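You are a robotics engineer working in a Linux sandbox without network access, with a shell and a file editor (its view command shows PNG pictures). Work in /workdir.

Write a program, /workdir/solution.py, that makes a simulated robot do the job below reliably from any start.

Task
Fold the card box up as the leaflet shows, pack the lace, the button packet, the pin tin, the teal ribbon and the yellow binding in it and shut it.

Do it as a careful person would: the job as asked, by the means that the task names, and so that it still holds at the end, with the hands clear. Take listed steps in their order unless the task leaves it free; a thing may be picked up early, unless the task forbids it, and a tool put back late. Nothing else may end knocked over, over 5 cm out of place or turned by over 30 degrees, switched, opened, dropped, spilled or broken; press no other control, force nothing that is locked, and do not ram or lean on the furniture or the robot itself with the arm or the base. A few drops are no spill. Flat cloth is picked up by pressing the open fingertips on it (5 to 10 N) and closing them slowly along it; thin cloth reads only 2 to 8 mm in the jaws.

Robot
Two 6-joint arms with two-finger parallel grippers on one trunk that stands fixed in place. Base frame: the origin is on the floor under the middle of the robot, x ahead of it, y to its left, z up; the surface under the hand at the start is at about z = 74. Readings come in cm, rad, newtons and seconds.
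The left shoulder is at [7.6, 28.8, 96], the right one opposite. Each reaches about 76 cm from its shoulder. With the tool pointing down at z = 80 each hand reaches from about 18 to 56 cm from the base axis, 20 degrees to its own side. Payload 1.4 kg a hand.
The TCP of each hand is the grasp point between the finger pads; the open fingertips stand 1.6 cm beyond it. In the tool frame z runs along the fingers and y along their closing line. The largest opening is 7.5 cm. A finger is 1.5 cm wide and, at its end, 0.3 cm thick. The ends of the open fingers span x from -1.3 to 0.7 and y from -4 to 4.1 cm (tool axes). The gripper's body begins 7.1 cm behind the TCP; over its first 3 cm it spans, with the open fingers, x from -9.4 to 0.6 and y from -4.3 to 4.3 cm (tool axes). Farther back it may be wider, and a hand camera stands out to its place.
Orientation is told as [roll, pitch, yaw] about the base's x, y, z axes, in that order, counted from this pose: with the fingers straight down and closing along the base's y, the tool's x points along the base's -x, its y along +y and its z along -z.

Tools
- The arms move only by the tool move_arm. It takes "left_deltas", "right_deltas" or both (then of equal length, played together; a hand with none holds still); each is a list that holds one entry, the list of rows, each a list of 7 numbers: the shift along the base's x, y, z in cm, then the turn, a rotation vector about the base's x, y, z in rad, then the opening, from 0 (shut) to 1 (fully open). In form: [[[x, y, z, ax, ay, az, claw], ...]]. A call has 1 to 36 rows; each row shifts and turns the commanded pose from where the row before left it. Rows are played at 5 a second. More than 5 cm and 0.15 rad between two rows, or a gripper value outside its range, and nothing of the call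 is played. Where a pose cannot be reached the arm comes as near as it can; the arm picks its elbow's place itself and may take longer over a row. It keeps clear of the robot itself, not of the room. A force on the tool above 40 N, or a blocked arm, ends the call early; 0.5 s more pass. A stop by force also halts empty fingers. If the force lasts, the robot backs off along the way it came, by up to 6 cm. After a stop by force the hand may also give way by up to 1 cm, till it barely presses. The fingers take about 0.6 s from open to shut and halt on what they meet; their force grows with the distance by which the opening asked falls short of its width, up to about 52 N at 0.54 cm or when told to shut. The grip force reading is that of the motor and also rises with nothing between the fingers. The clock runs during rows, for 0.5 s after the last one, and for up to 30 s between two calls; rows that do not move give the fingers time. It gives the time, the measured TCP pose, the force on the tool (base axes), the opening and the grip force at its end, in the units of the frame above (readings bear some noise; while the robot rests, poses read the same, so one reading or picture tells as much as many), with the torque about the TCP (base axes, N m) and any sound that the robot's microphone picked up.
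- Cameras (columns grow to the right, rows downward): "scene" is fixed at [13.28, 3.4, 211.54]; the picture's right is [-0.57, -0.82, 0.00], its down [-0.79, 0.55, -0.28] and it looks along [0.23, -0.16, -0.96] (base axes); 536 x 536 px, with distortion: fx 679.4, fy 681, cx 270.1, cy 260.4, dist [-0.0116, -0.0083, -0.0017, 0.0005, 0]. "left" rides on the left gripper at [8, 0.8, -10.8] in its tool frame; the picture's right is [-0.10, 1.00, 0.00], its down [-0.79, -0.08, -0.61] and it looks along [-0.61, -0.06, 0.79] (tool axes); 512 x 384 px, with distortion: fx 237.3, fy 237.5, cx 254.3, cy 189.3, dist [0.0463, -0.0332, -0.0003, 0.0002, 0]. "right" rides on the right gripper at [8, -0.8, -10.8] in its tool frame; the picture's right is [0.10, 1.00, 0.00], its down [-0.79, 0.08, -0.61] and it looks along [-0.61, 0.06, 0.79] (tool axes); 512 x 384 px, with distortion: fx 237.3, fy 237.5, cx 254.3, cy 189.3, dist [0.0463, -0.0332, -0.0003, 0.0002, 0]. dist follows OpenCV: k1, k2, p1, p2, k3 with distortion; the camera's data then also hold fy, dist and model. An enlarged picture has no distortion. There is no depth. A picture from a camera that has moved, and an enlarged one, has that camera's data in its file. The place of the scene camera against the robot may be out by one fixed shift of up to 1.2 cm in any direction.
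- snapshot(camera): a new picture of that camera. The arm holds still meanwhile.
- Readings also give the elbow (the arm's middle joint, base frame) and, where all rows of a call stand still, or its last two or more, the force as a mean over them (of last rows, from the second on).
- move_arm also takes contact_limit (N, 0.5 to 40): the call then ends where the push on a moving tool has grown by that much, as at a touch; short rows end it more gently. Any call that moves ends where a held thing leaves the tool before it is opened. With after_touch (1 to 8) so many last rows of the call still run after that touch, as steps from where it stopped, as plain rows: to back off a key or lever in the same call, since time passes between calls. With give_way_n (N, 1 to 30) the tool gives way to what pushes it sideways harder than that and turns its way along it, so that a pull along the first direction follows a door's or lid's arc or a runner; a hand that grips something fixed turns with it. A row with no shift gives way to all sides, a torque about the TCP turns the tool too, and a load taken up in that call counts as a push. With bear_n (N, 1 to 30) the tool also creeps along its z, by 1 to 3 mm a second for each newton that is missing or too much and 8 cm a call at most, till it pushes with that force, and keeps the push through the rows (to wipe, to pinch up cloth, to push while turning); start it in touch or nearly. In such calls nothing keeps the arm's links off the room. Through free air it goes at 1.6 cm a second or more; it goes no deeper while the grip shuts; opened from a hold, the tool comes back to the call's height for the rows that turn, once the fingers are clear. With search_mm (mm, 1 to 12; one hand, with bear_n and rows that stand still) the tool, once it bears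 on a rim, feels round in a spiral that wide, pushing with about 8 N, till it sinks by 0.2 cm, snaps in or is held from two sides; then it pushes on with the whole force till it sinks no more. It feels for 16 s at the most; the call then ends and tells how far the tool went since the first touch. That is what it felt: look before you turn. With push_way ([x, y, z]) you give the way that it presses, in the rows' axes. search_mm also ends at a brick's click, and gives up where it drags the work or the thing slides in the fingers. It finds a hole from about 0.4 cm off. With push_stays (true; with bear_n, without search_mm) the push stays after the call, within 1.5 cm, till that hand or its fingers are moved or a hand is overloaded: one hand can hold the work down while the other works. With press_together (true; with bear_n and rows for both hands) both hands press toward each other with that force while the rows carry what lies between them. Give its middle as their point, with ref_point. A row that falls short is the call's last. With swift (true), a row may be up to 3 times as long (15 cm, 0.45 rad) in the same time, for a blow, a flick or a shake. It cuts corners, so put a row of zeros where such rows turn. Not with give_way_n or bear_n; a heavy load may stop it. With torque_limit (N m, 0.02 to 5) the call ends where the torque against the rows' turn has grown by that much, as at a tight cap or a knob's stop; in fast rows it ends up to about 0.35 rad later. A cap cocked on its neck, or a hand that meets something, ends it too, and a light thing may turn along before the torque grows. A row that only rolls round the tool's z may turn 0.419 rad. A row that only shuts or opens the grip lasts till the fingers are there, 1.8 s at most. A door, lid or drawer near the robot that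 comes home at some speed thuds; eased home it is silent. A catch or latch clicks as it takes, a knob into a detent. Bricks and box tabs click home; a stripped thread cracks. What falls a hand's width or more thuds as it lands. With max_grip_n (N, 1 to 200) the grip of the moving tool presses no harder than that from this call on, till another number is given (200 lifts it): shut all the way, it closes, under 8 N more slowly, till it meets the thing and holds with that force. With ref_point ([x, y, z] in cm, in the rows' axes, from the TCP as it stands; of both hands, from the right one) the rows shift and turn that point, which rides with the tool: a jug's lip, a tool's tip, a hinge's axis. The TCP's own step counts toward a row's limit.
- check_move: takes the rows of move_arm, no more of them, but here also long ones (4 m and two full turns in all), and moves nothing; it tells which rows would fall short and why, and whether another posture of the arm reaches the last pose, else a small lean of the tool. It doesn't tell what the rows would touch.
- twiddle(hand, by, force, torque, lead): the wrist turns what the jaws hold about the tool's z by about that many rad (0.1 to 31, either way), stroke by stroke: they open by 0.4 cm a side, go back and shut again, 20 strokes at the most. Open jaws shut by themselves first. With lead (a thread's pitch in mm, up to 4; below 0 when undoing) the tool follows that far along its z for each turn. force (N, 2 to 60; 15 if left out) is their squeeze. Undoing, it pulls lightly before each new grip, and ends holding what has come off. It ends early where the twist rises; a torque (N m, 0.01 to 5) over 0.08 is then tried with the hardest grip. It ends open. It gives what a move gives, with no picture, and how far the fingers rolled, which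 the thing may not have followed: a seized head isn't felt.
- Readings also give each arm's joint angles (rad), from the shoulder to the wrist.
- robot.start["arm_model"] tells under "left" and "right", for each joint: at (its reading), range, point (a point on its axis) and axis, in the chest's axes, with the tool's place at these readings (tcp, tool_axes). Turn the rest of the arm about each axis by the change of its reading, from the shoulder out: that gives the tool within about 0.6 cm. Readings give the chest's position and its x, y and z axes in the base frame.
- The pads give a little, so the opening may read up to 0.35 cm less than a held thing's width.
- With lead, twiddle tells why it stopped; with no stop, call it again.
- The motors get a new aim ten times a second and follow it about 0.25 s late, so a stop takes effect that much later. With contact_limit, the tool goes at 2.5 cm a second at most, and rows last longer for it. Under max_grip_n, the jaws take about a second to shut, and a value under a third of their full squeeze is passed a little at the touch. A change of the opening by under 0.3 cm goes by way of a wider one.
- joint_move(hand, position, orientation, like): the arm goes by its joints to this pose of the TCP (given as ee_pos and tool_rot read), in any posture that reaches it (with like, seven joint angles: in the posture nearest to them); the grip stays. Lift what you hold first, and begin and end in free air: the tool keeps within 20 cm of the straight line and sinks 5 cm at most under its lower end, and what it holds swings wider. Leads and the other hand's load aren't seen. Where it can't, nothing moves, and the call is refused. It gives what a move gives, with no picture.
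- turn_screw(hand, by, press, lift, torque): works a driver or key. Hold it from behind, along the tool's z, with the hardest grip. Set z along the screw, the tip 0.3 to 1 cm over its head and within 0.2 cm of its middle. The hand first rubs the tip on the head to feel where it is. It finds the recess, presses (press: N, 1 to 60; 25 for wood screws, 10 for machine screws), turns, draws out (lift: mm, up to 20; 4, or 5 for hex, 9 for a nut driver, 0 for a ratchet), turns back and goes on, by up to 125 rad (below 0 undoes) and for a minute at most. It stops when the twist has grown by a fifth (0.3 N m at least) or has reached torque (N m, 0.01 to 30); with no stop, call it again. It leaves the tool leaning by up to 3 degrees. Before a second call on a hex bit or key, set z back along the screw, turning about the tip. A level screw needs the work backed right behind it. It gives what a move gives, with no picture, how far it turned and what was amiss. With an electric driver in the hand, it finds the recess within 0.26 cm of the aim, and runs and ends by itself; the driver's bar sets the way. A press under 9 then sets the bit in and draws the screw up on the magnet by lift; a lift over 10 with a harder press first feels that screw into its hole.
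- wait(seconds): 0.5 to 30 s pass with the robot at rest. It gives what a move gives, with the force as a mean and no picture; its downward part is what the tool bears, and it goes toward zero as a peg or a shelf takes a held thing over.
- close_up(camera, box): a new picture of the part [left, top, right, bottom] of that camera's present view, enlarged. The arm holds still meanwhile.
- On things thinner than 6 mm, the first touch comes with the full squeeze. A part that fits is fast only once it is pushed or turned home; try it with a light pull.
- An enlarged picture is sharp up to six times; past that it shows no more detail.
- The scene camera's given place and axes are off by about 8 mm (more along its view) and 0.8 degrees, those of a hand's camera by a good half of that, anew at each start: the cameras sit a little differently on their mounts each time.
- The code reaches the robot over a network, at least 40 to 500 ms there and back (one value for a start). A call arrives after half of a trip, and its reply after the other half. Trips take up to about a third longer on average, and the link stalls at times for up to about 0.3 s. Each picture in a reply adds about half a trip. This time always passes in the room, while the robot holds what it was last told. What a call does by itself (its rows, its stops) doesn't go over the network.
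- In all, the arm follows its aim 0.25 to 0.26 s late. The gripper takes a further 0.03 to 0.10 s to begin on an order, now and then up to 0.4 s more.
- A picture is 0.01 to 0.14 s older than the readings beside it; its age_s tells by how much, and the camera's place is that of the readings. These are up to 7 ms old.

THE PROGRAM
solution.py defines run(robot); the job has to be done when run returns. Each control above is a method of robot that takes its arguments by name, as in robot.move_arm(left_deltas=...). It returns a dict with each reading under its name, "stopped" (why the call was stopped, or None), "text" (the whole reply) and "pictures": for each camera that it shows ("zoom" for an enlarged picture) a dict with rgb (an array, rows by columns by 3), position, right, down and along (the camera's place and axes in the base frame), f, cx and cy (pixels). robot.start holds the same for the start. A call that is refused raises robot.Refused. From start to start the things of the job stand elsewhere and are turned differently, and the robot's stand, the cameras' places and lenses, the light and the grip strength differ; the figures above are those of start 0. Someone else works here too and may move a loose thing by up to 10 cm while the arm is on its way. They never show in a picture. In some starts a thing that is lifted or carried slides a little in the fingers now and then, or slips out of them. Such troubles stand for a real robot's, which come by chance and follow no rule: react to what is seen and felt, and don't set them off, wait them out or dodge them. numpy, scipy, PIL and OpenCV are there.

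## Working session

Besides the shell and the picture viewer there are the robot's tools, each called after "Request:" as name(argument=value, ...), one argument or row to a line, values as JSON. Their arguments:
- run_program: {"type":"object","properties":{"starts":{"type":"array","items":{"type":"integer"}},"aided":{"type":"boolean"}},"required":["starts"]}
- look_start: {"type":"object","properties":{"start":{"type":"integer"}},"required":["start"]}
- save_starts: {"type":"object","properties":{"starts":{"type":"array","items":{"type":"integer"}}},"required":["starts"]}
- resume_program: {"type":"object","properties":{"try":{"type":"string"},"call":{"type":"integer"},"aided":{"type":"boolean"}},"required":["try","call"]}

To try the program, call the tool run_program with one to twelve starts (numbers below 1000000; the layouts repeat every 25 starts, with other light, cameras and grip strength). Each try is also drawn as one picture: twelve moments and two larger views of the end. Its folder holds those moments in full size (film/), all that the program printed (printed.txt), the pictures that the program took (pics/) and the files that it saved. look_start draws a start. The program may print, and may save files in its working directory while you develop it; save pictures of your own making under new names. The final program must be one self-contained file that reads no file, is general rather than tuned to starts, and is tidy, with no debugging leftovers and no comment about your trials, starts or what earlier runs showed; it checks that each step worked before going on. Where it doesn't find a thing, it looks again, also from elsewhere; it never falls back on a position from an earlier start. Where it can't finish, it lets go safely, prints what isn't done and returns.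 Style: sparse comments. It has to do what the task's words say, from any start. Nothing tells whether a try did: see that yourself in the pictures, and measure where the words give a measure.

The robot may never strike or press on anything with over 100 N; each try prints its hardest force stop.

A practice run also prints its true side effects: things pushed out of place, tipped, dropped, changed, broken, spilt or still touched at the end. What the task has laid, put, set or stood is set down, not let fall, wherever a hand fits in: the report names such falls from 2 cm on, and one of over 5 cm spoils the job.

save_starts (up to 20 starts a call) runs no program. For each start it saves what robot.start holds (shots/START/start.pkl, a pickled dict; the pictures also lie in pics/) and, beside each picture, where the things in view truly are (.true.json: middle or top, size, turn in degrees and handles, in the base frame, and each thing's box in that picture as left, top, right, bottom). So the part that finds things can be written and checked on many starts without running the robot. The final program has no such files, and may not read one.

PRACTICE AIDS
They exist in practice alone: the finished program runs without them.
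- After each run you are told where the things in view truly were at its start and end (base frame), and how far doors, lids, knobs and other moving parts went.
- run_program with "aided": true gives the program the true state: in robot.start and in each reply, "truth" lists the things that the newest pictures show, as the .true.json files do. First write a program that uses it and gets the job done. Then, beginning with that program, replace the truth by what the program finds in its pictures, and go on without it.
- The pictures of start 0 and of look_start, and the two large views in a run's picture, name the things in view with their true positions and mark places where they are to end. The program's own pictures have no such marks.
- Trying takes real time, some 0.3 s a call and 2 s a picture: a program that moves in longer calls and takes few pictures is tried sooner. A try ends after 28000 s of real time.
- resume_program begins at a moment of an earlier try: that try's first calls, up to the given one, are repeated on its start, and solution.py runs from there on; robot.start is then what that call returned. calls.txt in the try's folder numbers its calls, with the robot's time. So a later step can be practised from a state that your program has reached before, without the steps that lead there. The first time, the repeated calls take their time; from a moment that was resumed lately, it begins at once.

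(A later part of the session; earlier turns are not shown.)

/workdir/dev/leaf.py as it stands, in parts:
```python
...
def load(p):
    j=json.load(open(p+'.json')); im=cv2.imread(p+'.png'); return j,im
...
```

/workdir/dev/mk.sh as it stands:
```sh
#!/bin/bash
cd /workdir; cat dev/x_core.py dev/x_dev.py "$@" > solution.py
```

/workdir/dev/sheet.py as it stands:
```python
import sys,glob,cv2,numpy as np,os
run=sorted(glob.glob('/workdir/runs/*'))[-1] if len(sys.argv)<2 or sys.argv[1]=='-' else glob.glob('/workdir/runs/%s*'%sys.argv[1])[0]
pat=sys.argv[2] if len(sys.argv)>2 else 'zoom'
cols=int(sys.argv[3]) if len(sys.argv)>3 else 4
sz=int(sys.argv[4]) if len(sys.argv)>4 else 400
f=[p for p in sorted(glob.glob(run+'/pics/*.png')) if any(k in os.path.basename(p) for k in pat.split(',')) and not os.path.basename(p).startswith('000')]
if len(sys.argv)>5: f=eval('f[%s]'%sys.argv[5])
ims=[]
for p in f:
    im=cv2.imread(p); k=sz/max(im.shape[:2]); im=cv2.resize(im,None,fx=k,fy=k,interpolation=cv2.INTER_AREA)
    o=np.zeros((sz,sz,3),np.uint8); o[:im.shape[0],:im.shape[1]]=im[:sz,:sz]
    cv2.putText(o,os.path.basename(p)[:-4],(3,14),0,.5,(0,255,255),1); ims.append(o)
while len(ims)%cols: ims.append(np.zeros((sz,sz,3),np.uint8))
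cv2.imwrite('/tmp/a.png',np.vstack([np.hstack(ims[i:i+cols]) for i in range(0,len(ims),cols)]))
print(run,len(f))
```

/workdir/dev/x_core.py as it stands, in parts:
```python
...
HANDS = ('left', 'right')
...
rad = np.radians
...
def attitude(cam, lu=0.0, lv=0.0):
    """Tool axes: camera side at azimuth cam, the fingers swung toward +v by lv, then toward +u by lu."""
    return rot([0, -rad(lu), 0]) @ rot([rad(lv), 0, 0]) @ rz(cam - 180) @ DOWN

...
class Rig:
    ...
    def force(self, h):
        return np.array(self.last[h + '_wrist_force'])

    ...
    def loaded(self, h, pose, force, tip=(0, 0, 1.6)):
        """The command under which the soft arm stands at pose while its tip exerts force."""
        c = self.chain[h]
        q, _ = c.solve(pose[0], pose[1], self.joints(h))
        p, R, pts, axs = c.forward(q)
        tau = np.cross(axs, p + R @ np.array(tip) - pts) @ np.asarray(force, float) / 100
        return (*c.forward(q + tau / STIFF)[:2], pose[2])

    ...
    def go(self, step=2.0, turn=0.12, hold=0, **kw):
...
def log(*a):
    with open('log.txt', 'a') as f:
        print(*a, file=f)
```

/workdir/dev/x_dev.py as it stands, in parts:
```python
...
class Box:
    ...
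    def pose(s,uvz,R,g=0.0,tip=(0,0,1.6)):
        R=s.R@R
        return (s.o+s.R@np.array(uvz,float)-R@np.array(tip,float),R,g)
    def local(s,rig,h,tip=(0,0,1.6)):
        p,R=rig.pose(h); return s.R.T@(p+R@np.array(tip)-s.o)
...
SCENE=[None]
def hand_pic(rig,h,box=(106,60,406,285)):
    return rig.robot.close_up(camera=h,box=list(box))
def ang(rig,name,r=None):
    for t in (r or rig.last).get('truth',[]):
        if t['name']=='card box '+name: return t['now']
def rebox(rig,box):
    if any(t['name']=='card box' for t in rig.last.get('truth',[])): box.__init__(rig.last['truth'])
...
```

```bash
cd /workdir; cat $(ls -d runs/* | tail -1)/log.txt; python3 dev/sheet.py - zoom,scene 6 280
```

```text
hold 0.0 [44.5 -1.4] 3.0 fin [-14.5   -0.     1.62] [-0.13 -0.59  0.5 ]
down 0.0 [44.5 -1.4] 3.0 fin [-14.54  -0.25  -0.08] [-2.79 -1.66  1.3 ]
slide 0.0 [44.5 -1.4] 3.0 fin [-13.54  -0.52  -0.39] [-2.31 -0.08  1.5 ]
in 3.0 0.1 [44.5 -1.4] 3.0 fin [-13.47  -0.48  -0.39] [-0.33 -0.48  0.1 ]
  arc0 1.0 [44.5 -1.4] 3.0 fin [-13.44  -0.48  -0.32] [-2.29 -1.68 -0.8 ]
  arc3 3.3 [44.5 -1.4] 3.0 fin [-13.44  -0.47  -0.11] [-1.87  0.6  -1.5 ]
  arc6 1.2 [44.5 -1.4] 3.0 fin [-12.5    0.26   0.8 ] [-1.55 -0.92  1.  ]
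  arc10 1.2 [44.5 -1.4] 3.0 fin [-12.05   0.58   1.39] [ 0.25  0.99 -0.5 ]
  arc30 1.2 [44.5 -1.4] 3.0 fin [-12.31   0.27   2.49] [-0.37  0.62 -0.9 ]
down 1.2 [44.5 -1.4] 3.0 fin [-14.54  -0.28  -0.21] [-0.04 -0.8  -0.4 ]
slide 1.2 [44.5 -1.4] 3.0 fin [-13.56  -0.53  -0.39] [-1.73 -0.61  1.5 ]
in 5.0 1.2 [44.5 -1.4] 3.0 fin [-13.39  -0.48  -0.4 ] [-3.5   0.18  0.5 ]
  arc0 2.0 [44.6 -1.4] 3.0 fin [-13.48  -0.46  -0.3 ] [-3.02 -0.24 -1.5 ]
  arc3 3.7 [44.6 -1.4] 3.0 fin [-13.44  -0.46  -0.16] [-4.33 -0.37 -2.7 ]
  arc6 6.4 [44.6 -1.4] 3.0 fin [-13.46  -0.47   0.05] [-5.5  -1.81 -2.6 ]
  arc10 8.0 [44.6 -1.4] 3.0 fin [-13.46  -0.47   0.28] [-1.9  0.1 -2. ]
  arc30 0.3 [44.6 -1.4] 3.0 fin [-11.64   0.32   2.79] [ 0.09 -0.2  -1.6 ]
down 0.3 [44.6 -1.4] 3.0 fin [-14.47  -0.31  -0.09] [ 0.76 -0.74  1.3 ]
slide 0.0 [44.6 -1.4] 3.0 fin [-13.63  -0.53  -0.36] [-1.18  0.46  0.8 ]
in 5.0 0.1 [44.6 -1.4] 3.0 fin [-13.44  -0.54  -0.37] [-4.12 -0.18 -0.9 ]
  arc30 0.9 [44.6 -1.4] 3.0 fin [-11.58   0.65   3.14] [-0.09  0.2   0.3 ]
down 0.9 [44.6 -1.4] 3.0 fin [-14.43  -0.3    0.02] [-0.08  0.3   0.4 ]
slide 0.0 [44.6 -1.4] 3.0 fin [-13.63  -0.54  -0.38] [-0.63 -0.57 -0.3 ]
in 8.0 0.8 [44.7 -1.4] 3.0 fin [-13.31  -0.43  -0.34] [-5.09  0.37 -1.2 ]
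  arc30 0.3 [44.7 -1.4] 3.0 fin [-10.79   0.71   3.34] [ 1.61  2.02 -1.  ]
/workdir/runs/012_start7 14
```

View /tmp/a.png

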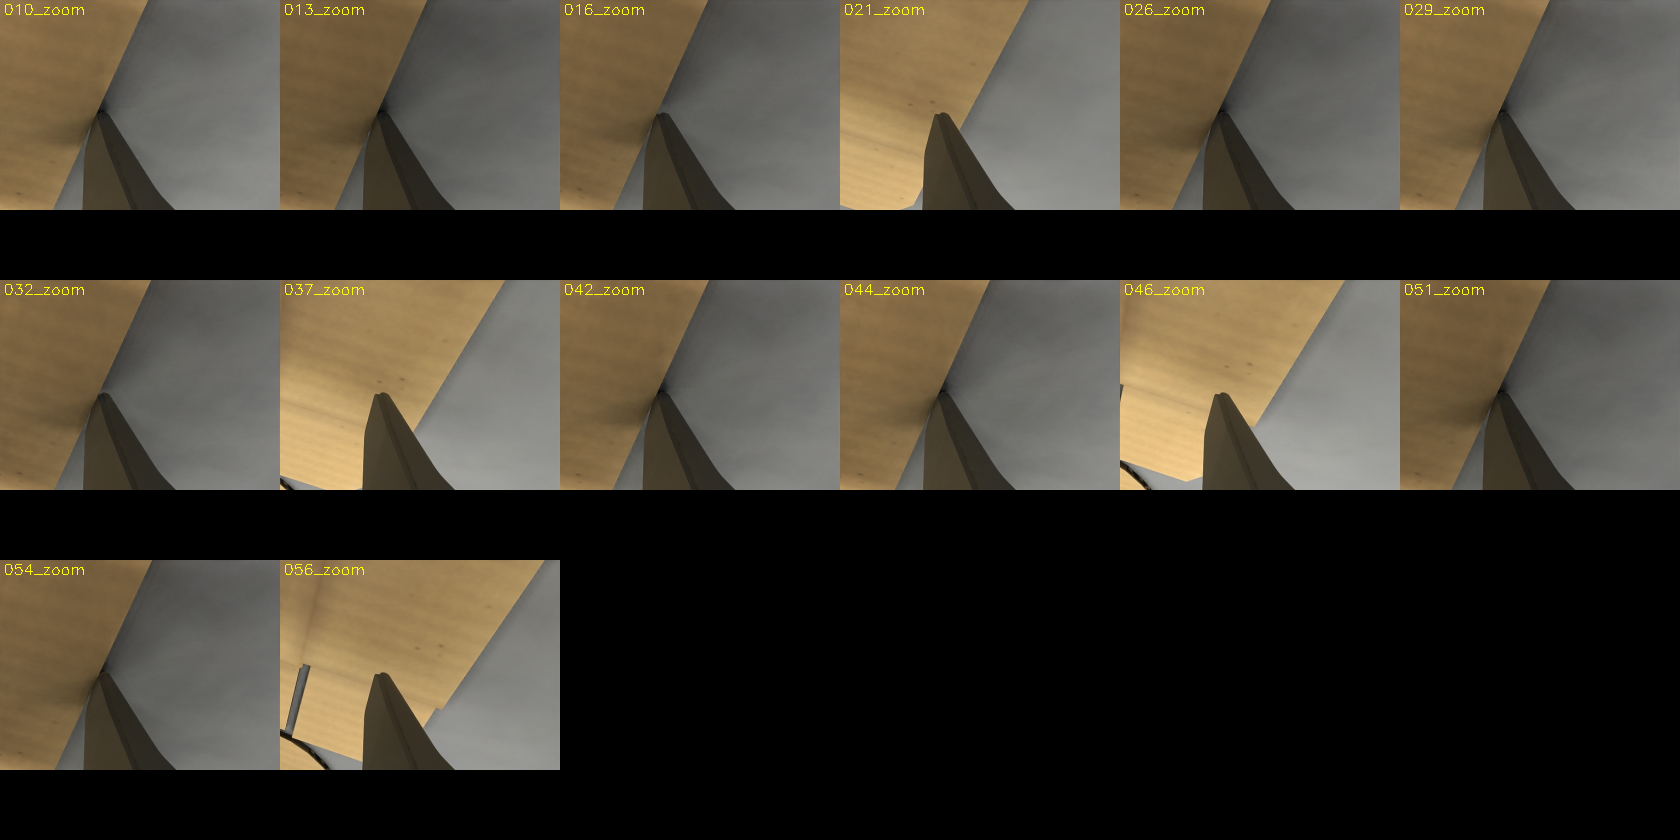

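```bash
cd /workdir; grep -n snapshot runs/010*/calls.txt; cat >> dev/x_dev.py <<'EOF'
def resumed(robot):
    if 'arm_model' not in robot.start:
        st=pickle.load(open('/workdir/shots/0/start.pkl','rb'))
        r=robot.wait(seconds=0.5)
        for k,v in r.items(): robot.start.setdefault(k,v)
        robot.start['arm_model']=st['arm_model']
    r=robot.snapshot(camera='scene'); SCENE[0]=r['pictures']['scene']
    rig=Rig(robot)
    for h in HANDS: rig.cmd[h]=(*rig.cmd[h][:2],min(1,rig.last[h+'_gripper_width']/7.5))
    return rig,r.get('truth')
EOF
cat > dev/e5.py <<'EOF'
def run(robot):
    log(list(robot.start))
    rig,truth=resumed(robot); box=Box(truth)
    RL=attitude(110,10,-30); RR=attitude(270,30,20)
    sg=np.sign(-RR[0,1]); v0=-1
    def tip(w): return (0.3,sg*w/2,1.6)
    def fin(u,z,w=6): return box.pose((u,v0,z),RR,w/7.5,tip=tip(w))
    def st(tag,pic=False):
        r=hand_pic(rig,'right',(130,60,450,300)) if pic else None
        rebox(rig,box)
        log(tag,ang(rig,'left side'),box.o[:2],box.yaw,'fin',box.local(rig,'right',tip(6)),box.R.T@rig.force('right'))
    rig.go(left=box.pose((2,v0+5,6),RL),right=fin(-15.5,4),step=3)
    rig.go(left=box.pose((2,v0+2,0.5),RL),right=fin(-15.5,-1.3),step=1)
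    rig.go(left=rig.loaded('left',box.pose((2,v0+2,0.5),RL),[0,0,-15]),step=.5)
    rig.go(right=fin(-13.0,-1.3),step=.5); st('in',1)
    def arc(a,r=3.7): return fin(-9.15-r*np.cos(rad(a)),r*np.sin(rad(a)))
    for top in (10,20,40,60,90,110,130,150):
        rig.go(right=[arc(a) for a in range(0,top+1,10)],step=1,hold=4); st('arc%d'%top,top in(20,60,110,150))
        if (ang(rig,'left side') or 0)<1 and top>10: return
        rig.go(right=[arc(a) for a in range(top,-1,-10)]+[fin(-13.,-1.3)],step=1,hold=3); a=ang(rig,'left side')
        rig.last=robot.wait(seconds=5); log('   back',a,ang(rig,'left side'))
    for i in range(4):
        rig.last=robot.wait(seconds=30); st('wait',i==3)
EOF
dev/mk.sh dev/e5.py
```

```text
22:22 42.4 s snapshot
```

Request:
resume_program(
  try="010_start6",
  call=22,
  aided=true,
)

```text
start 6: the program ran to its end; ended at 71 s after 11 calls; force stops 0; side effects: trim box is still touched; picture: runs/013_start6/film.png
truly, at the start (base frame, cm): card box middle [49.2, -11.8, 74.1], turned 12.0 degrees; lace middle [51.3, 34.4, 74.9], turned -86.0 degrees; card box inside top [49.1, -11.7, 74.3], turned 12.0 degrees; button packet middle [71.0, 32.6, 74.9], turned -90.0 degrees; pin tin middle [39.0, -35.6, 74.9], turned 112.0 degrees; teal ribbon middle [61.4, -42.0, 74.9], turned 150.0 degrees; yellow binding middle [65.0, -32.3, 74.9], turned -24.0 degrees; card box left side middle [37.9, -14.2, 74.1], turned to 0.0 degrees (shut 90.0, open 0.0); card box left back ear middle [35.7, -3.9, 74.1], turned to 0.0 degrees (shut 90.0, open 0.0); card box left front ear middle [40.1, -24.7, 74.1], turned to -0.0 degrees (shut 90.0, open 0.0); card box left lid wing middle [34.5, 6.5, 74.1], turned to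 0.0 degrees (shut 90.0, open 0.0); card box back wall middle [47.0, -1.5, 74.1], turned to -0.0 degrees (shut 90.0, open 0.0); card box front wall middle [51.4, -22.2, 74.1], turned to -0.0 degrees (shut 90.0, open 0.0); card box wall top middle [51.9, -24.9, 74.1], turned to -0.0 degrees (shut 90.0, open 0.0); card box inner wall middle [52.5, -27.5, 74.1], turned to 0.0 degrees (shut 90.0, open 0.0); card box lid flap middle [42.9, 17.7, 74.1], turned to 0.0 degrees (shut 90.0, open 0.0)
truly, at the end (base frame, cm): card box middle [42.2, -12.3, 74.1], turned 11.0 degrees; lace middle [51.3, 34.4, 74.9], turned -86.0 degrees; card box inside top [42.1, -12.1, 74.3], turned 11.0 degrees; button packet middle [71.0, 32.6, 74.9], turned -90.0 degrees; pin tin middle [39.0, -35.6, 74.9], turned 112.0 degrees; teal ribbon middle [61.4, -42.0, 74.9], turned 150.0 degrees; yellow binding middle [65.0, -32.3, 74.9], turned -24.0 degrees; card box left side middle [30.8, -14.6, 74.2], turned to 0.8 degrees (shut 90.0, open 0.0); card box back wall middle [40.1, -1.9, 74.1], turned to 0.1 degrees (shut 90.0, open 0.0); card box right side middle [53.5, -10.0, 74.1], turned to 0.0 degrees (shut 90.0, open 0.0); card box left front ear middle [32.9, -25.1, 74.2], turned to 0.0 degrees (shut 90.0, open 0.0); card box left back ear middle [28.8, -4.2, 74.2], turned to 0.0 degrees (shut 90.0, open 0.0); card box front wall middle [44.2, -22.7, 74.2], turned to 0.0 degrees (shut 90.0, open 0.0); card box right back ear middle [51.4, 0.3, 74.2], turned to 0.1 degrees (shut 90.0, open 0.0); card box wall top middle [44.8, -25.4, 74.2], turned to 0.3 degrees (shut 90.0, open 0.0); card box right front ear middle [55.6, -20.6, 74.2], turned to 0.0 degrees (shut 90.0, open 0.0)
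truly, parts that move: card box left side turns from 90 (shut) to 0 (open) degrees: 0 at the start, 0 to 4 on the way, 0.8 at the end; card box left back ear turns from 90 (shut) to 0 (open) degrees: 0 at the start, 0 to 0 on the way, 0 at the end; card box left front ear turns from 90 (shut) to 0 (open) degrees: -0 at the start, -0 to -0 on the way, 0 at the end; card box left lid wing turns from 90 (shut) to 0 (open) degrees: 0 at the start, 0 to 0.1 on the way, 0.1 at the end; card box back wall turns from 90 (shut) to 0 (open) degrees: -0 at the start, -0 to 0.1 on the way, 0.1 at the end; card box front wall turns from 90 (shut) to 0 (open) degrees: -0 at the start, -0 to 0.1 on the way, 0 at the end; card box wall top turns from 90 (shut) to 0 (open) degrees: -0 at the start, -0 to 0.3 on the way, 0.3 at the end; card box inner wall turns from 90 (shut) to 0 (open) degrees: 0 at the start, 0 to 0 on the way, -0 at the end
```

```bash
cd /workdir; cat $(ls -d runs/* | tail -1)/log.txt; python3 dev/sheet.py - zoom 6 300
```

```text
['stopped', 'text', 'clock', 'left_ee_pos', 'left_tool_rot', 'left_wrist_force', 'left_ft_torque', 'left_gripper_width', 'left_grip_force', 'left_joint angles', 'left_elbow', 'right_ee_pos', 'right_tool_rot', 'right_wrist_force', 'right_ft_torque', 'right_gripper_width', 'right_grip_force', 'right_joint angles', 'right_elbow', 'chest position', 'chest axes', 'taken', 'truth', 'pictures', 'arm_model']
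in -0.0 [ 42.2 -12.3] 11.0 fin [-13.22  -1.07  -1.37] [-1.63  0.52  0.6 ]
arc10 4.0 [ 42.2 -12.3] 11.0 fin [-13.8   -1.24   0.08] [-0.71  0.55 -1.6 ]
   back -0.0 -0.0
arc20 0.8 [ 42.2 -12.3] 11.0 fin [-13.31  -1.11   0.81] [-1.43  0.48 -1.6 ]
/workdir/runs/013_start6 2
```

View /tmp/a.png

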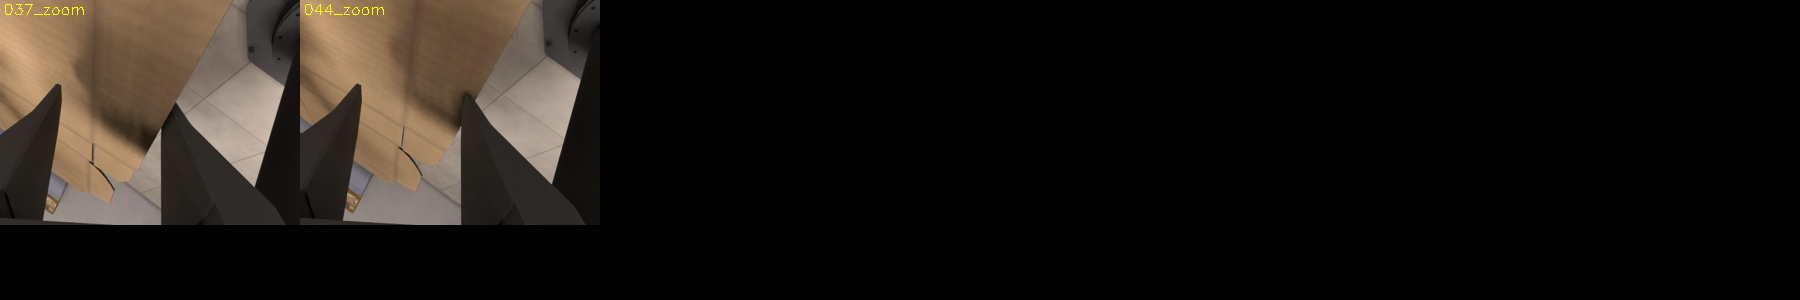

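```bash
cd /workdir; python3 - <<'EOF'
s=open('dev/e5.py').read()
a=s.index('    def arc'); 
s=s[:a]+'''    def arc(a,r=3.5,F=3): return rig.loaded('right',fin(-9.15-r*np.cos(rad(a)),r*np.sin(rad(a))),box.R@[F*np.sin(rad(max(a,50))),0,F*np.cos(rad(a))*.5],tip(6))
    for u in (-12,-11,-10):
        rig.go(right=fin(u,-1.3),step=.5,hold=4); st('ramp')
    for top in (20,40,60,90,110,130,150):
        rig.go(right=[fin(-11,-1.3)]+[arc(a) for a in range(0,top+1,10)],step=1,hold=4); st('arc%d'%top,top in(20,60,110,150))
        if (ang(rig,'left side') or 0)<1 and top>10: return
        rig.go(right=[arc(a,F=0) for a in range(top,-1,-10)]+[fin(-13.,-1.3)],step=1,hold=3); a=ang(rig,'left side')
        rig.last=robot.wait(seconds=5); log('   back',a,ang(rig,'left side'))
    for i in range(4):
        rig.last=robot.wait(seconds=30); st('wait',i==3)
'''
s=s.replace("    log(list(robot.start))\n","")
open('dev/e5.py','w').write(s)
EOF
dev/mk.sh dev/e5.py
```

```text
(no output)
```

Request:
resume_program(
  try="010_start6",
  call=22,
  aided=true,
)

```text
start 6: the program ran to its end; ended at 297 s after 39 calls; force stops 0; side effects: trim box is still touched; picture: runs/014_start6/film.png
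truly, at the start (base frame, cm): card box middle [49.2, -11.8, 74.1], turned 12.0 degrees; lace middle [51.3, 34.4, 74.9], turned -86.0 degrees; card box inside top [49.1, -11.7, 74.3], turned 12.0 degrees; button packet middle [71.0, 32.6, 74.9], turned -90.0 degrees; pin tin middle [39.0, -35.6, 74.9], turned 112.0 degrees; teal ribbon middle [61.4, -42.0, 74.9], turned 150.0 degrees; yellow binding middle [65.0, -32.3, 74.9], turned -24.0 degrees; card box left side middle [37.9, -14.2, 74.1], turned to 0.0 degrees (shut 90.0, open 0.0); card box left back ear middle [35.7, -3.9, 74.1], turned to 0.0 degrees (shut 90.0, open 0.0); card box left front ear middle [40.1, -24.7, 74.1], turned to -0.0 degrees (shut 90.0, open 0.0); card box left lid wing middle [34.5, 6.5, 74.1], turned to 0.0 degrees (shut 90.0, open 0.0); card box back wall middle [47.0, -1.5, 74.1], turned to -0.0 degrees (shut 90.0, open 0.0); card box front wall middle [51.4, -22.2, 74.1], turned to -0.0 degrees (shut 90.0, open 0.0); card box wall top middle [51.9, -24.9, 74.1], turned to -0.0 degrees (shut 90.0, open 0.0); card box inner wall middle [52.5, -27.5, 74.1], turned to 0.0 degrees (shut 90.0, open 0.0); card box lid flap middle [42.9, 17.7, 74.1], turned to 0.0 degrees (shut 90.0, open 0.0)
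truly, at the end (base frame, cm): card box middle [42.4, -12.3, 74.1], turned 12.0 degrees; lace middle [51.3, 34.4, 74.9], turned -86.0 degrees; card box inside top [42.3, -12.1, 74.3], turned 12.0 degrees; button packet middle [71.0, 32.6, 74.9], turned -90.0 degrees; pin tin middle [39.0, -35.6, 74.9], turned 112.0 degrees; teal ribbon middle [61.4, -42.0, 74.9], turned 150.0 degrees; yellow binding middle [65.0, -32.3, 74.9], turned -24.0 degrees; card box left side middle [31.5, -14.5, 75.5], turned to 35.0 degrees (shut 90.0, open 0.0); card box back wall middle [40.2, -1.9, 74.1], turned to 0.1 degrees (shut 90.0, open 0.0); card box left front ear middle [33.6, -25.0, 75.5], turned to 0.0 degrees (shut 90.0, open 0.0); card box right side middle [53.7, -9.9, 74.2], turned to 0.1 degrees (shut 90.0, open 0.0); card box left back ear middle [29.3, -4.2, 75.5], turned to -0.0 degrees (shut 90.0, open 0.0); card box front wall middle [44.5, -22.6, 74.2], turned to 0.0 degrees (shut 90.0, open 0.0); card box right back ear middle [51.5, 0.4, 74.2], turned to 0.1 degrees (shut 90.0, open 0.0); card box wall top middle [45.1, -25.3, 74.2], turned to 0.2 degrees (shut 90.0, open 0.0); card box right front ear middle [55.8, -20.4, 74.2], turned to 0.1 degrees (shut 90.0, open 0.0)
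truly, parts that move: card box left side turns from 90 (shut) to 0 (open) degrees: 0 at the start, 0 to 64.3 on the way, 35 at the end; card box left back ear turns from 90 (shut) to 0 (open) degrees: 0 at the start, 0 to 0 on the way, -0 at the end; card box left front ear turns from 90 (shut) to 0 (open) degrees: -0 at the start, -0 to 0.1 on the way, 0 at the end; card box left lid wing turns from 90 (shut) to 0 (open) degrees: 0 at the start, 0 to 0.1 on the way, 0.1 at the end; card box back wall turns from 90 (shut) to 0 (open) degrees: -0 at the start, -0 to 0.1 on the way, 0.1 at the end; card box front wall turns from 90 (shut) to 0 (open) degrees: -0 at the start, -0 to 0.1 on the way, 0 at the end; card box wall top turns from 90 (shut) to 0 (open) degrees: -0 at the start, -0 to 0.3 on the way, 0.2 at the end; card box inner wall turns from 90 (shut) to 0 (open) degrees: 0 at the start, 0 to 0 on the way, -0 at the end
```

```bash
cd /workdir; cat $(ls -d runs/* | tail -1)/log.txt; python3 dev/sheet.py - zoom 6 300
```

```text
in -0.0 [ 42.2 -12.3] 11.0 fin [-13.22  -1.07  -1.37] [-1.63  0.52  0.6 ]
ramp -0.0 [ 42.2 -12.3] 11.0 fin [-13.    -1.1   -1.71] [-1.65  0.93  0.2 ]
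ramp -0.0 [ 42.2 -12.3] 11.0 fin [-12.85  -1.18  -1.99] [-2.53  0.08  0.3 ]
ramp -0.0 [ 42.2 -12.3] 11.0 fin [-12.71  -1.23  -2.32] [-6.2   0.08  3.  ]
arc20 24.3 [ 42.2 -12.3] 11.0 fin [-12.84  -1.36   0.91] [-2.36  0.46 -3.5 ]
   back 7.1 7.1
arc40 28.7 [ 42.2 -12.3] 11.0 fin [-12.82  -1.25   1.51] [-2.97  0.98 -4.1 ]
   back 9.3 9.3
arc60 37.1 [ 42.2 -12.3] 11.0 fin [-12.45  -1.28   2.14] [-2.66 -0.6  -4.8 ]
   back 14.9 14.9
arc90 45.0 [ 42.2 -12.3] 11.0 fin [-11.86  -1.23   2.34] [-7.24 -0.02  0.  ]
   back 21.4 21.4
arc110 63.6 [ 42.2 -12.3] 11.0 fin [-10.22  -1.15   2.45] [-5.01  0.97 -0.6 ]
   back 32.9 32.8
arc130 64.3 [ 42.3 -12.3] 11.0 fin [-9.88 -1.28  1.67] [-5.38  0.64 -1.  ]
   back 34.9 34.9
arc150 62.6 [ 42.3 -12.3] 12.0 fin [-9.39 -1.14  0.48] [-4.63  1.29 -0.4 ]
   back 35.1 35.1
wait 35.1 [ 42.4 -12.3] 12.0 fin [-13.21  -0.99  -0.9 ] [ 0.69 -1.07  0.4 ]
wait 35.1 [ 42.4 -12.3] 12.0 fin [-13.25  -1.    -0.92] [ 0.37 -0.18  0.2 ]
wait 35.0 [ 42.4 -12.3] 12.0 fin [-13.26  -0.99  -0.93] [ 0.04 -0.31  0.4 ]
wait 35.0 [ 42.4 -12.3] 12.0 fin [-13.27  -1.    -0.94] [ 0.47  0.31 -0.3 ]
/workdir/runs/014_start6 6
```

View /tmp/a.png

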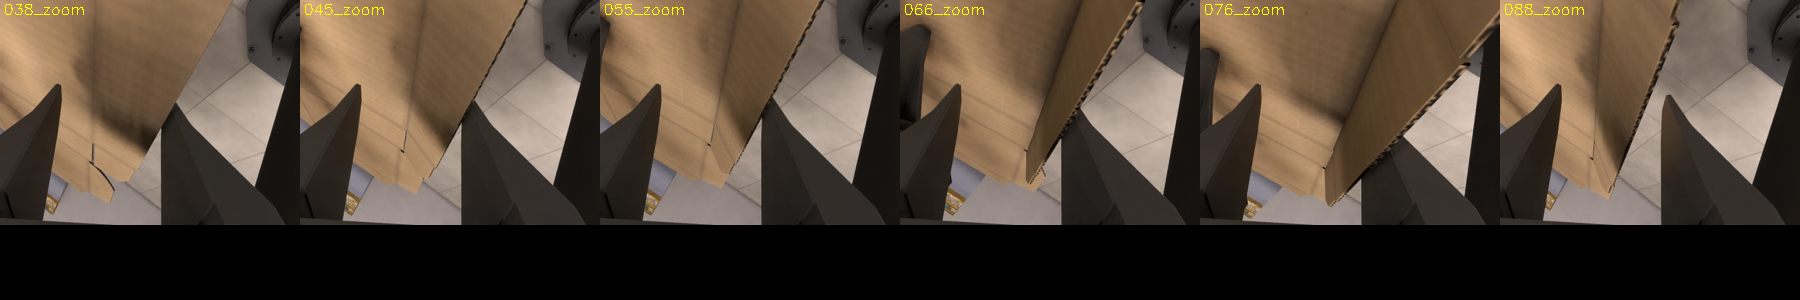

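```bash
cd /workdir; ls; ls dev runs; cat dev/x_core.py; cat dev/x_dev.py; cat dev/mk.sh; cat dev/sheet.py
```

```text
dev
pics
runs
shots
solution.py
start0
dev:
e1.py
e2.py
e3.py
e4.py
e5.py
geo.py
leaf.py
mk.sh
rect.py
sheet.py
stiff.py
top.py
x_core.py
x_dev.py

runs:
002_start0
003_start0
004_start11
005_start11
006_start14
007_start14
008_start14
009_start6
010_start6
011_start7
012_start7
013_start6
014_start6
import numpy as np
import cv2
from scipy.spatial.transform import Rotation as Rot

HANDS = ('left', 'right')
DOWN = np.diag([-1.0, 1.0, -1.0])
Z = np.array([0.0, 0.0, 1.0])
rad = np.radians

def unit(v):
    v = np.asarray(v, float)
    return v / np.linalg.norm(v)

def rot(v):
    return cv2.Rodrigues(np.asarray(v, float))[0]

def rotvec(R):
    return Rot.from_matrix(R).as_rotvec()

def rz(deg):
    return rot(Z * rad(deg))

def attitude(cam, lu=0.0, lv=0.0):
    """Tool axes: camera side at azimuth cam, the fingers swung toward +v by lv, then toward +u by lu."""
    return rot([0, -rad(lu), 0]) @ rot([rad(lv), 0, 0]) @ rz(cam - 180) @ DOWN

STIFF = np.array([80.0, 80, 80, 10, 10, 10])

class Chain:
    def __init__(self, model, origin):
        self.live = [0, 1, 3, 4, 5, 6]
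        self.at = np.array(model['at'])[self.live]
        self.lim = np.array(model['range'])[self.live]
        self.point = np.array(model['point'])[self.live] + origin
        self.axis = np.array([unit(model['axis'][i]) for i in self.live])
        self.tcp = np.array(model['tcp']) + origin
        self.axes = Rot.from_matrix(np.array(model['tool_axes']).T).as_matrix()

    def forward(self, q):
        R, t = np.eye(3), np.zeros(3)
        pts, axs = [], []
        for p, a, d in zip(self.point, self.axis, q - self.at):
            pts.append(R @ p + t)
            axs.append(R @ a)
            S = rot(a * d)
            t = t + R @ (p - S @ p)
            R = R @ S
        return R @ self.tcp + t, R @ self.axes, np.array(pts), np.array(axs)

    def solve(self, p, R, q):
        q = np.array(q, float)
        for _ in range(40):
            p1, R1, pts, axs = self.forward(q)
            e = np.r_[p - p1, 20 * cv2.Rodrigues(R @ R1.T)[0].ravel()]
            if e @ e < 1e-4:
                break
            J = np.vstack([np.cross(axs, p1 - pts).T, 20 * axs.T])
            d = np.linalg.solve(J.T @ J + 0.5 * np.eye(6), J.T @ e)
            q += d * min(1, 0.4 / np.abs(d).max())
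            q[2] = max(q[2], 0.2)
        return q, np.linalg.norm(e)

    def margin(self, q):
        return np.minimum(q - self.lim[:, 0], self.lim[:, 1] - q)

class Rig:
    def __init__(self, robot):
        self.robot = robot
        self.last = robot.start
        o = np.array(robot.start['chest position'])
        self.chain = {h: Chain(robot.start['arm_model'][h], o) for h in HANDS}
        self.cmd = {h: (*self.pose(h), 1.0) for h in HANDS}

    def pose(self, h):
        r = self.last
        return np.array(r[h + '_ee_pos']), Rot.from_euler('xyz', r[h + '_tool_rot']).as_matrix() @ DOWN

    def force(self, h):
        return np.array(self.last[h + '_wrist_force'])

    def joints(self, h):
        return np.array(self.last[h + '_joint angles'])[self.chain[h].live]

    def loaded(self, h, pose, force, tip=(0, 0, 1.6)):
        """The command under which the soft arm stands at pose while its tip exerts force."""
        c = self.chain[h]
        q, _ = c.solve(pose[0], pose[1], self.joints(h))
        p, R, pts, axs = c.forward(q)
        tau = np.cross(axs, p + R @ np.array(tip) - pts) @ np.asarray(force, float) / 100
        return (*c.forward(q + tau / STIFF)[:2], pose[2])

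    def line(self, a, b, n):
        w = rotvec(b[1] @ a[1].T)
        return [(a[0] + (b[0] - a[0]) * t, rot(w * t) @ a[1], a[2] + (b[2] - a[2]) * t) for t in np.arange(1, n + 1) / n]

    def go(self, step=2.0, turn=0.12, hold=0, **kw):
        ways = {h: kw.pop(h) for h in HANDS if h in kw}
        ways = {h: w if isinstance(w, list) else [w] for h, w in ways.items()}
        n = max(map(len, ways.values()))
        rows = {h: [] for h in ways}
        at = dict(self.cmd)
        for i in range(n):
            to = {h: w[min(i, len(w) - 1)] for h, w in ways.items()}
            k = max(max(np.linalg.norm(to[h][0] - at[h][0]) / step, np.linalg.norm(rotvec(to[h][1] @ at[h][1].T)) / turn) for h in to)
            for h in to:
                rows[h] += self.line(at[h], to[h], max(1, int(np.ceil(k - 1e-6))))
                at[h] = to[h]
        for h in rows:
            rows[h] += [at[h]] * hold
        return self.play(rows, **kw)

    def play(self, rows, **kw):
        n = max(map(len, rows.values()))
        for i in range(0, n, 36):
            args = {}
            for h in rows:
                out = []
                for b in rows[h][i:i + 36]:
                    a = self.cmd[h]
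                    out.append([*map(float, b[0] - a[0]), *map(float, rotvec(b[1] @ a[1].T)), float(np.clip(b[2], 0, 1))])
                    self.cmd[h] = b
                args[h + '_deltas'] = [out]
            r = self.last = self.robot.move_arm(**args, **kw)
            notes = [l for l in r['text'].split('\n') if not l.startswith(('clock', 'left_', 'right_', 'chest')) and 'allow a turn' not in l]
            if notes:
                log('NOTE', notes)
            if r['stopped'] or 'as far as' in r['text']:
                for h in rows:
                    self.cmd[h] = (*self.pose(h), self.cmd[h][2])
                return False
        return True

def log(*a):
    with open('log.txt', 'a') as f:
        print(*a, file=f)
np.set_printoptions(precision=2, suppress=True, linewidth=200)
SHORT={'left side':'Ls','right side':'Rs','left front ear':'LF','right front ear':'RF','left back ear':'LB','right back ear':'RB','front wall':'F','wall top':'T','inner wall':'I','back wall':'B','lid':'Lid','left lid wing':'Lw','right lid wing':'Rw','lid flap':'Fl'}
def proj0(pic,p):
    d=np.array(p)-pic['position']; z=d@pic['along']
    return np.array([pic['f']*(d@pic['right'])/z+pic['cx'],pic['f']*(d@pic['down'])/z+pic['cy']])
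class Box:
    def __init__(s,truth):
        b=[t for t in truth if t['name']=='card box'][0]
        s.o=np.array([b['centre'][0],b['centre'][1],74.0]); s.yaw=b['yaw']; s.R=rz(s.yaw)
    def pose(s,uvz,R,g=0.0,tip=(0,0,1.6)):
        R=s.R@R
        return (s.o+s.R@np.array(uvz,float)-R@np.array(tip,float),R,g)
    def local(s,rig,h,tip=(0,0,1.6)):
        p,R=rig.pose(h); return s.R.T@(p+R@np.array(tip)-s.o)
def state(rig,box,tag,pic=None,r=None):
    r=r or rig.last
    if pic is not None:
        sc=SCENE[0]; c=proj0(sc,box.o+box.R@np.array(pic[:3])); w=pic[3]*sc['f']/np.linalg.norm(box.o-sc['position'])
        r=rig.robot.close_up(camera='scene',box=[int(c[0]-w),int(c[1]-w),int(c[0]+w),int(c[1]+w)])
    t={x['name']:x for x in r.get('truth',[])}
    a=' '.join('%s%.0f'%(v,t['card box '+k]['now']) for k,v in SHORT.items() if 'card box '+k in t and abs(t['card box '+k]['now'])>0.5)
    b=t.get('card box',{})
    log(tag,'t%.0f'%rig.last['clock'],'|',a,'| box',b.get('centre'),b.get('yaw'),b.get('tilt'),'| L',box.local(rig,'left'),rig.force('left'),'R',box.local(rig,'right'),rig.force('right'))
    return t
SCENE=[None]
def hand_pic(rig,h,box=(106,60,406,285)):
    return rig.robot.close_up(camera=h,box=list(box))
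def ang(rig,name,r=None):
    for t in (r or rig.last).get('truth',[]):
        if t['name']=='card box '+name: return t['now']
def rebox(rig,box):
    if any(t['name']=='card box' for t in rig.last.get('truth',[])): box.__init__(rig.last['truth'])
import pickle
DATA=[]
_play=Rig.play
def play2(self,rows,**kw):
    ok=_play(self,rows,**kw)
    if ok and not kw:
        DATA.append({'cmd':dict(self.cmd),'r':{k:v for k,v in self.last.items() if k not in('pictures','truth','text')}})
        pickle.dump((self.robot.start['arm_model'],DATA),open('data.pkl','wb'))
    return ok
Rig.play=play2
def resumed(robot):
    if 'arm_model' not in robot.start:
        st=pickle.load(open('/workdir/shots/0/start.pkl','rb'))
        r=robot.wait(seconds=0.5)
        for k,v in r.items(): robot.start.setdefault(k,v)
        robot.start['arm_model']=st['arm_model']
    r=robot.snapshot(camera='scene'); SCENE[0]=r['pictures']['scene']
    rig=Rig(robot)
    for h in HANDS: rig.cmd[h]=(*rig.cmd[h][:2],min(1,rig.last[h+'_gripper_width']/7.5))
    return rig,r.get('truth')
#!/bin/bash
cd /workdir; cat dev/x_core.py dev/x_dev.py "$@" > solution.py
import sys,glob,cv2,numpy as np,os
run=sorted(glob.glob('/workdir/runs/*'))[-1] if len(sys.argv)<2 or sys.argv[1]=='-' else glob.glob('/workdir/runs/%s*'%sys.argv[1])[0]
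pat=sys.argv[2] if len(sys.argv)>2 else 'zoom'
cols=int(sys.argv[3]) if len(sys.argv)>3 else 4
sz=int(sys.argv[4]) if len(sys.argv)>4 else 400
f=[p for p in sorted(glob.glob(run+'/pics/*.png')) if any(k in os.path.basename(p) for k in pat.split(',')) and not os.path.basename(p).startswith('000')]
if len(sys.argv)>5: f=eval('f[%s]'%sys.argv[5])
ims=[]
for p in f:
    im=cv2.imread(p); k=sz/max(im.shape[:2]); im=cv2.resize(im,None,fx=k,fy=k,interpolation=cv2.INTER_AREA)
    o=np.zeros((sz,sz,3),np.uint8); o[:im.shape[0],:im.shape[1]]=im[:sz,:sz]
    cv2.putText(o,os.path.basename(p)[:-4],(3,14),0,.5,(0,255,255),1); ims.append(o)
while len(ims)%cols: ims.append(np.zeros((sz,sz,3),np.uint8))
cv2.imwrite('/tmp/a.png',np.vstack([np.hstack(ims[i:i+cols]) for i in range(0,len(ims),cols)]))
print(run,len(f))
```

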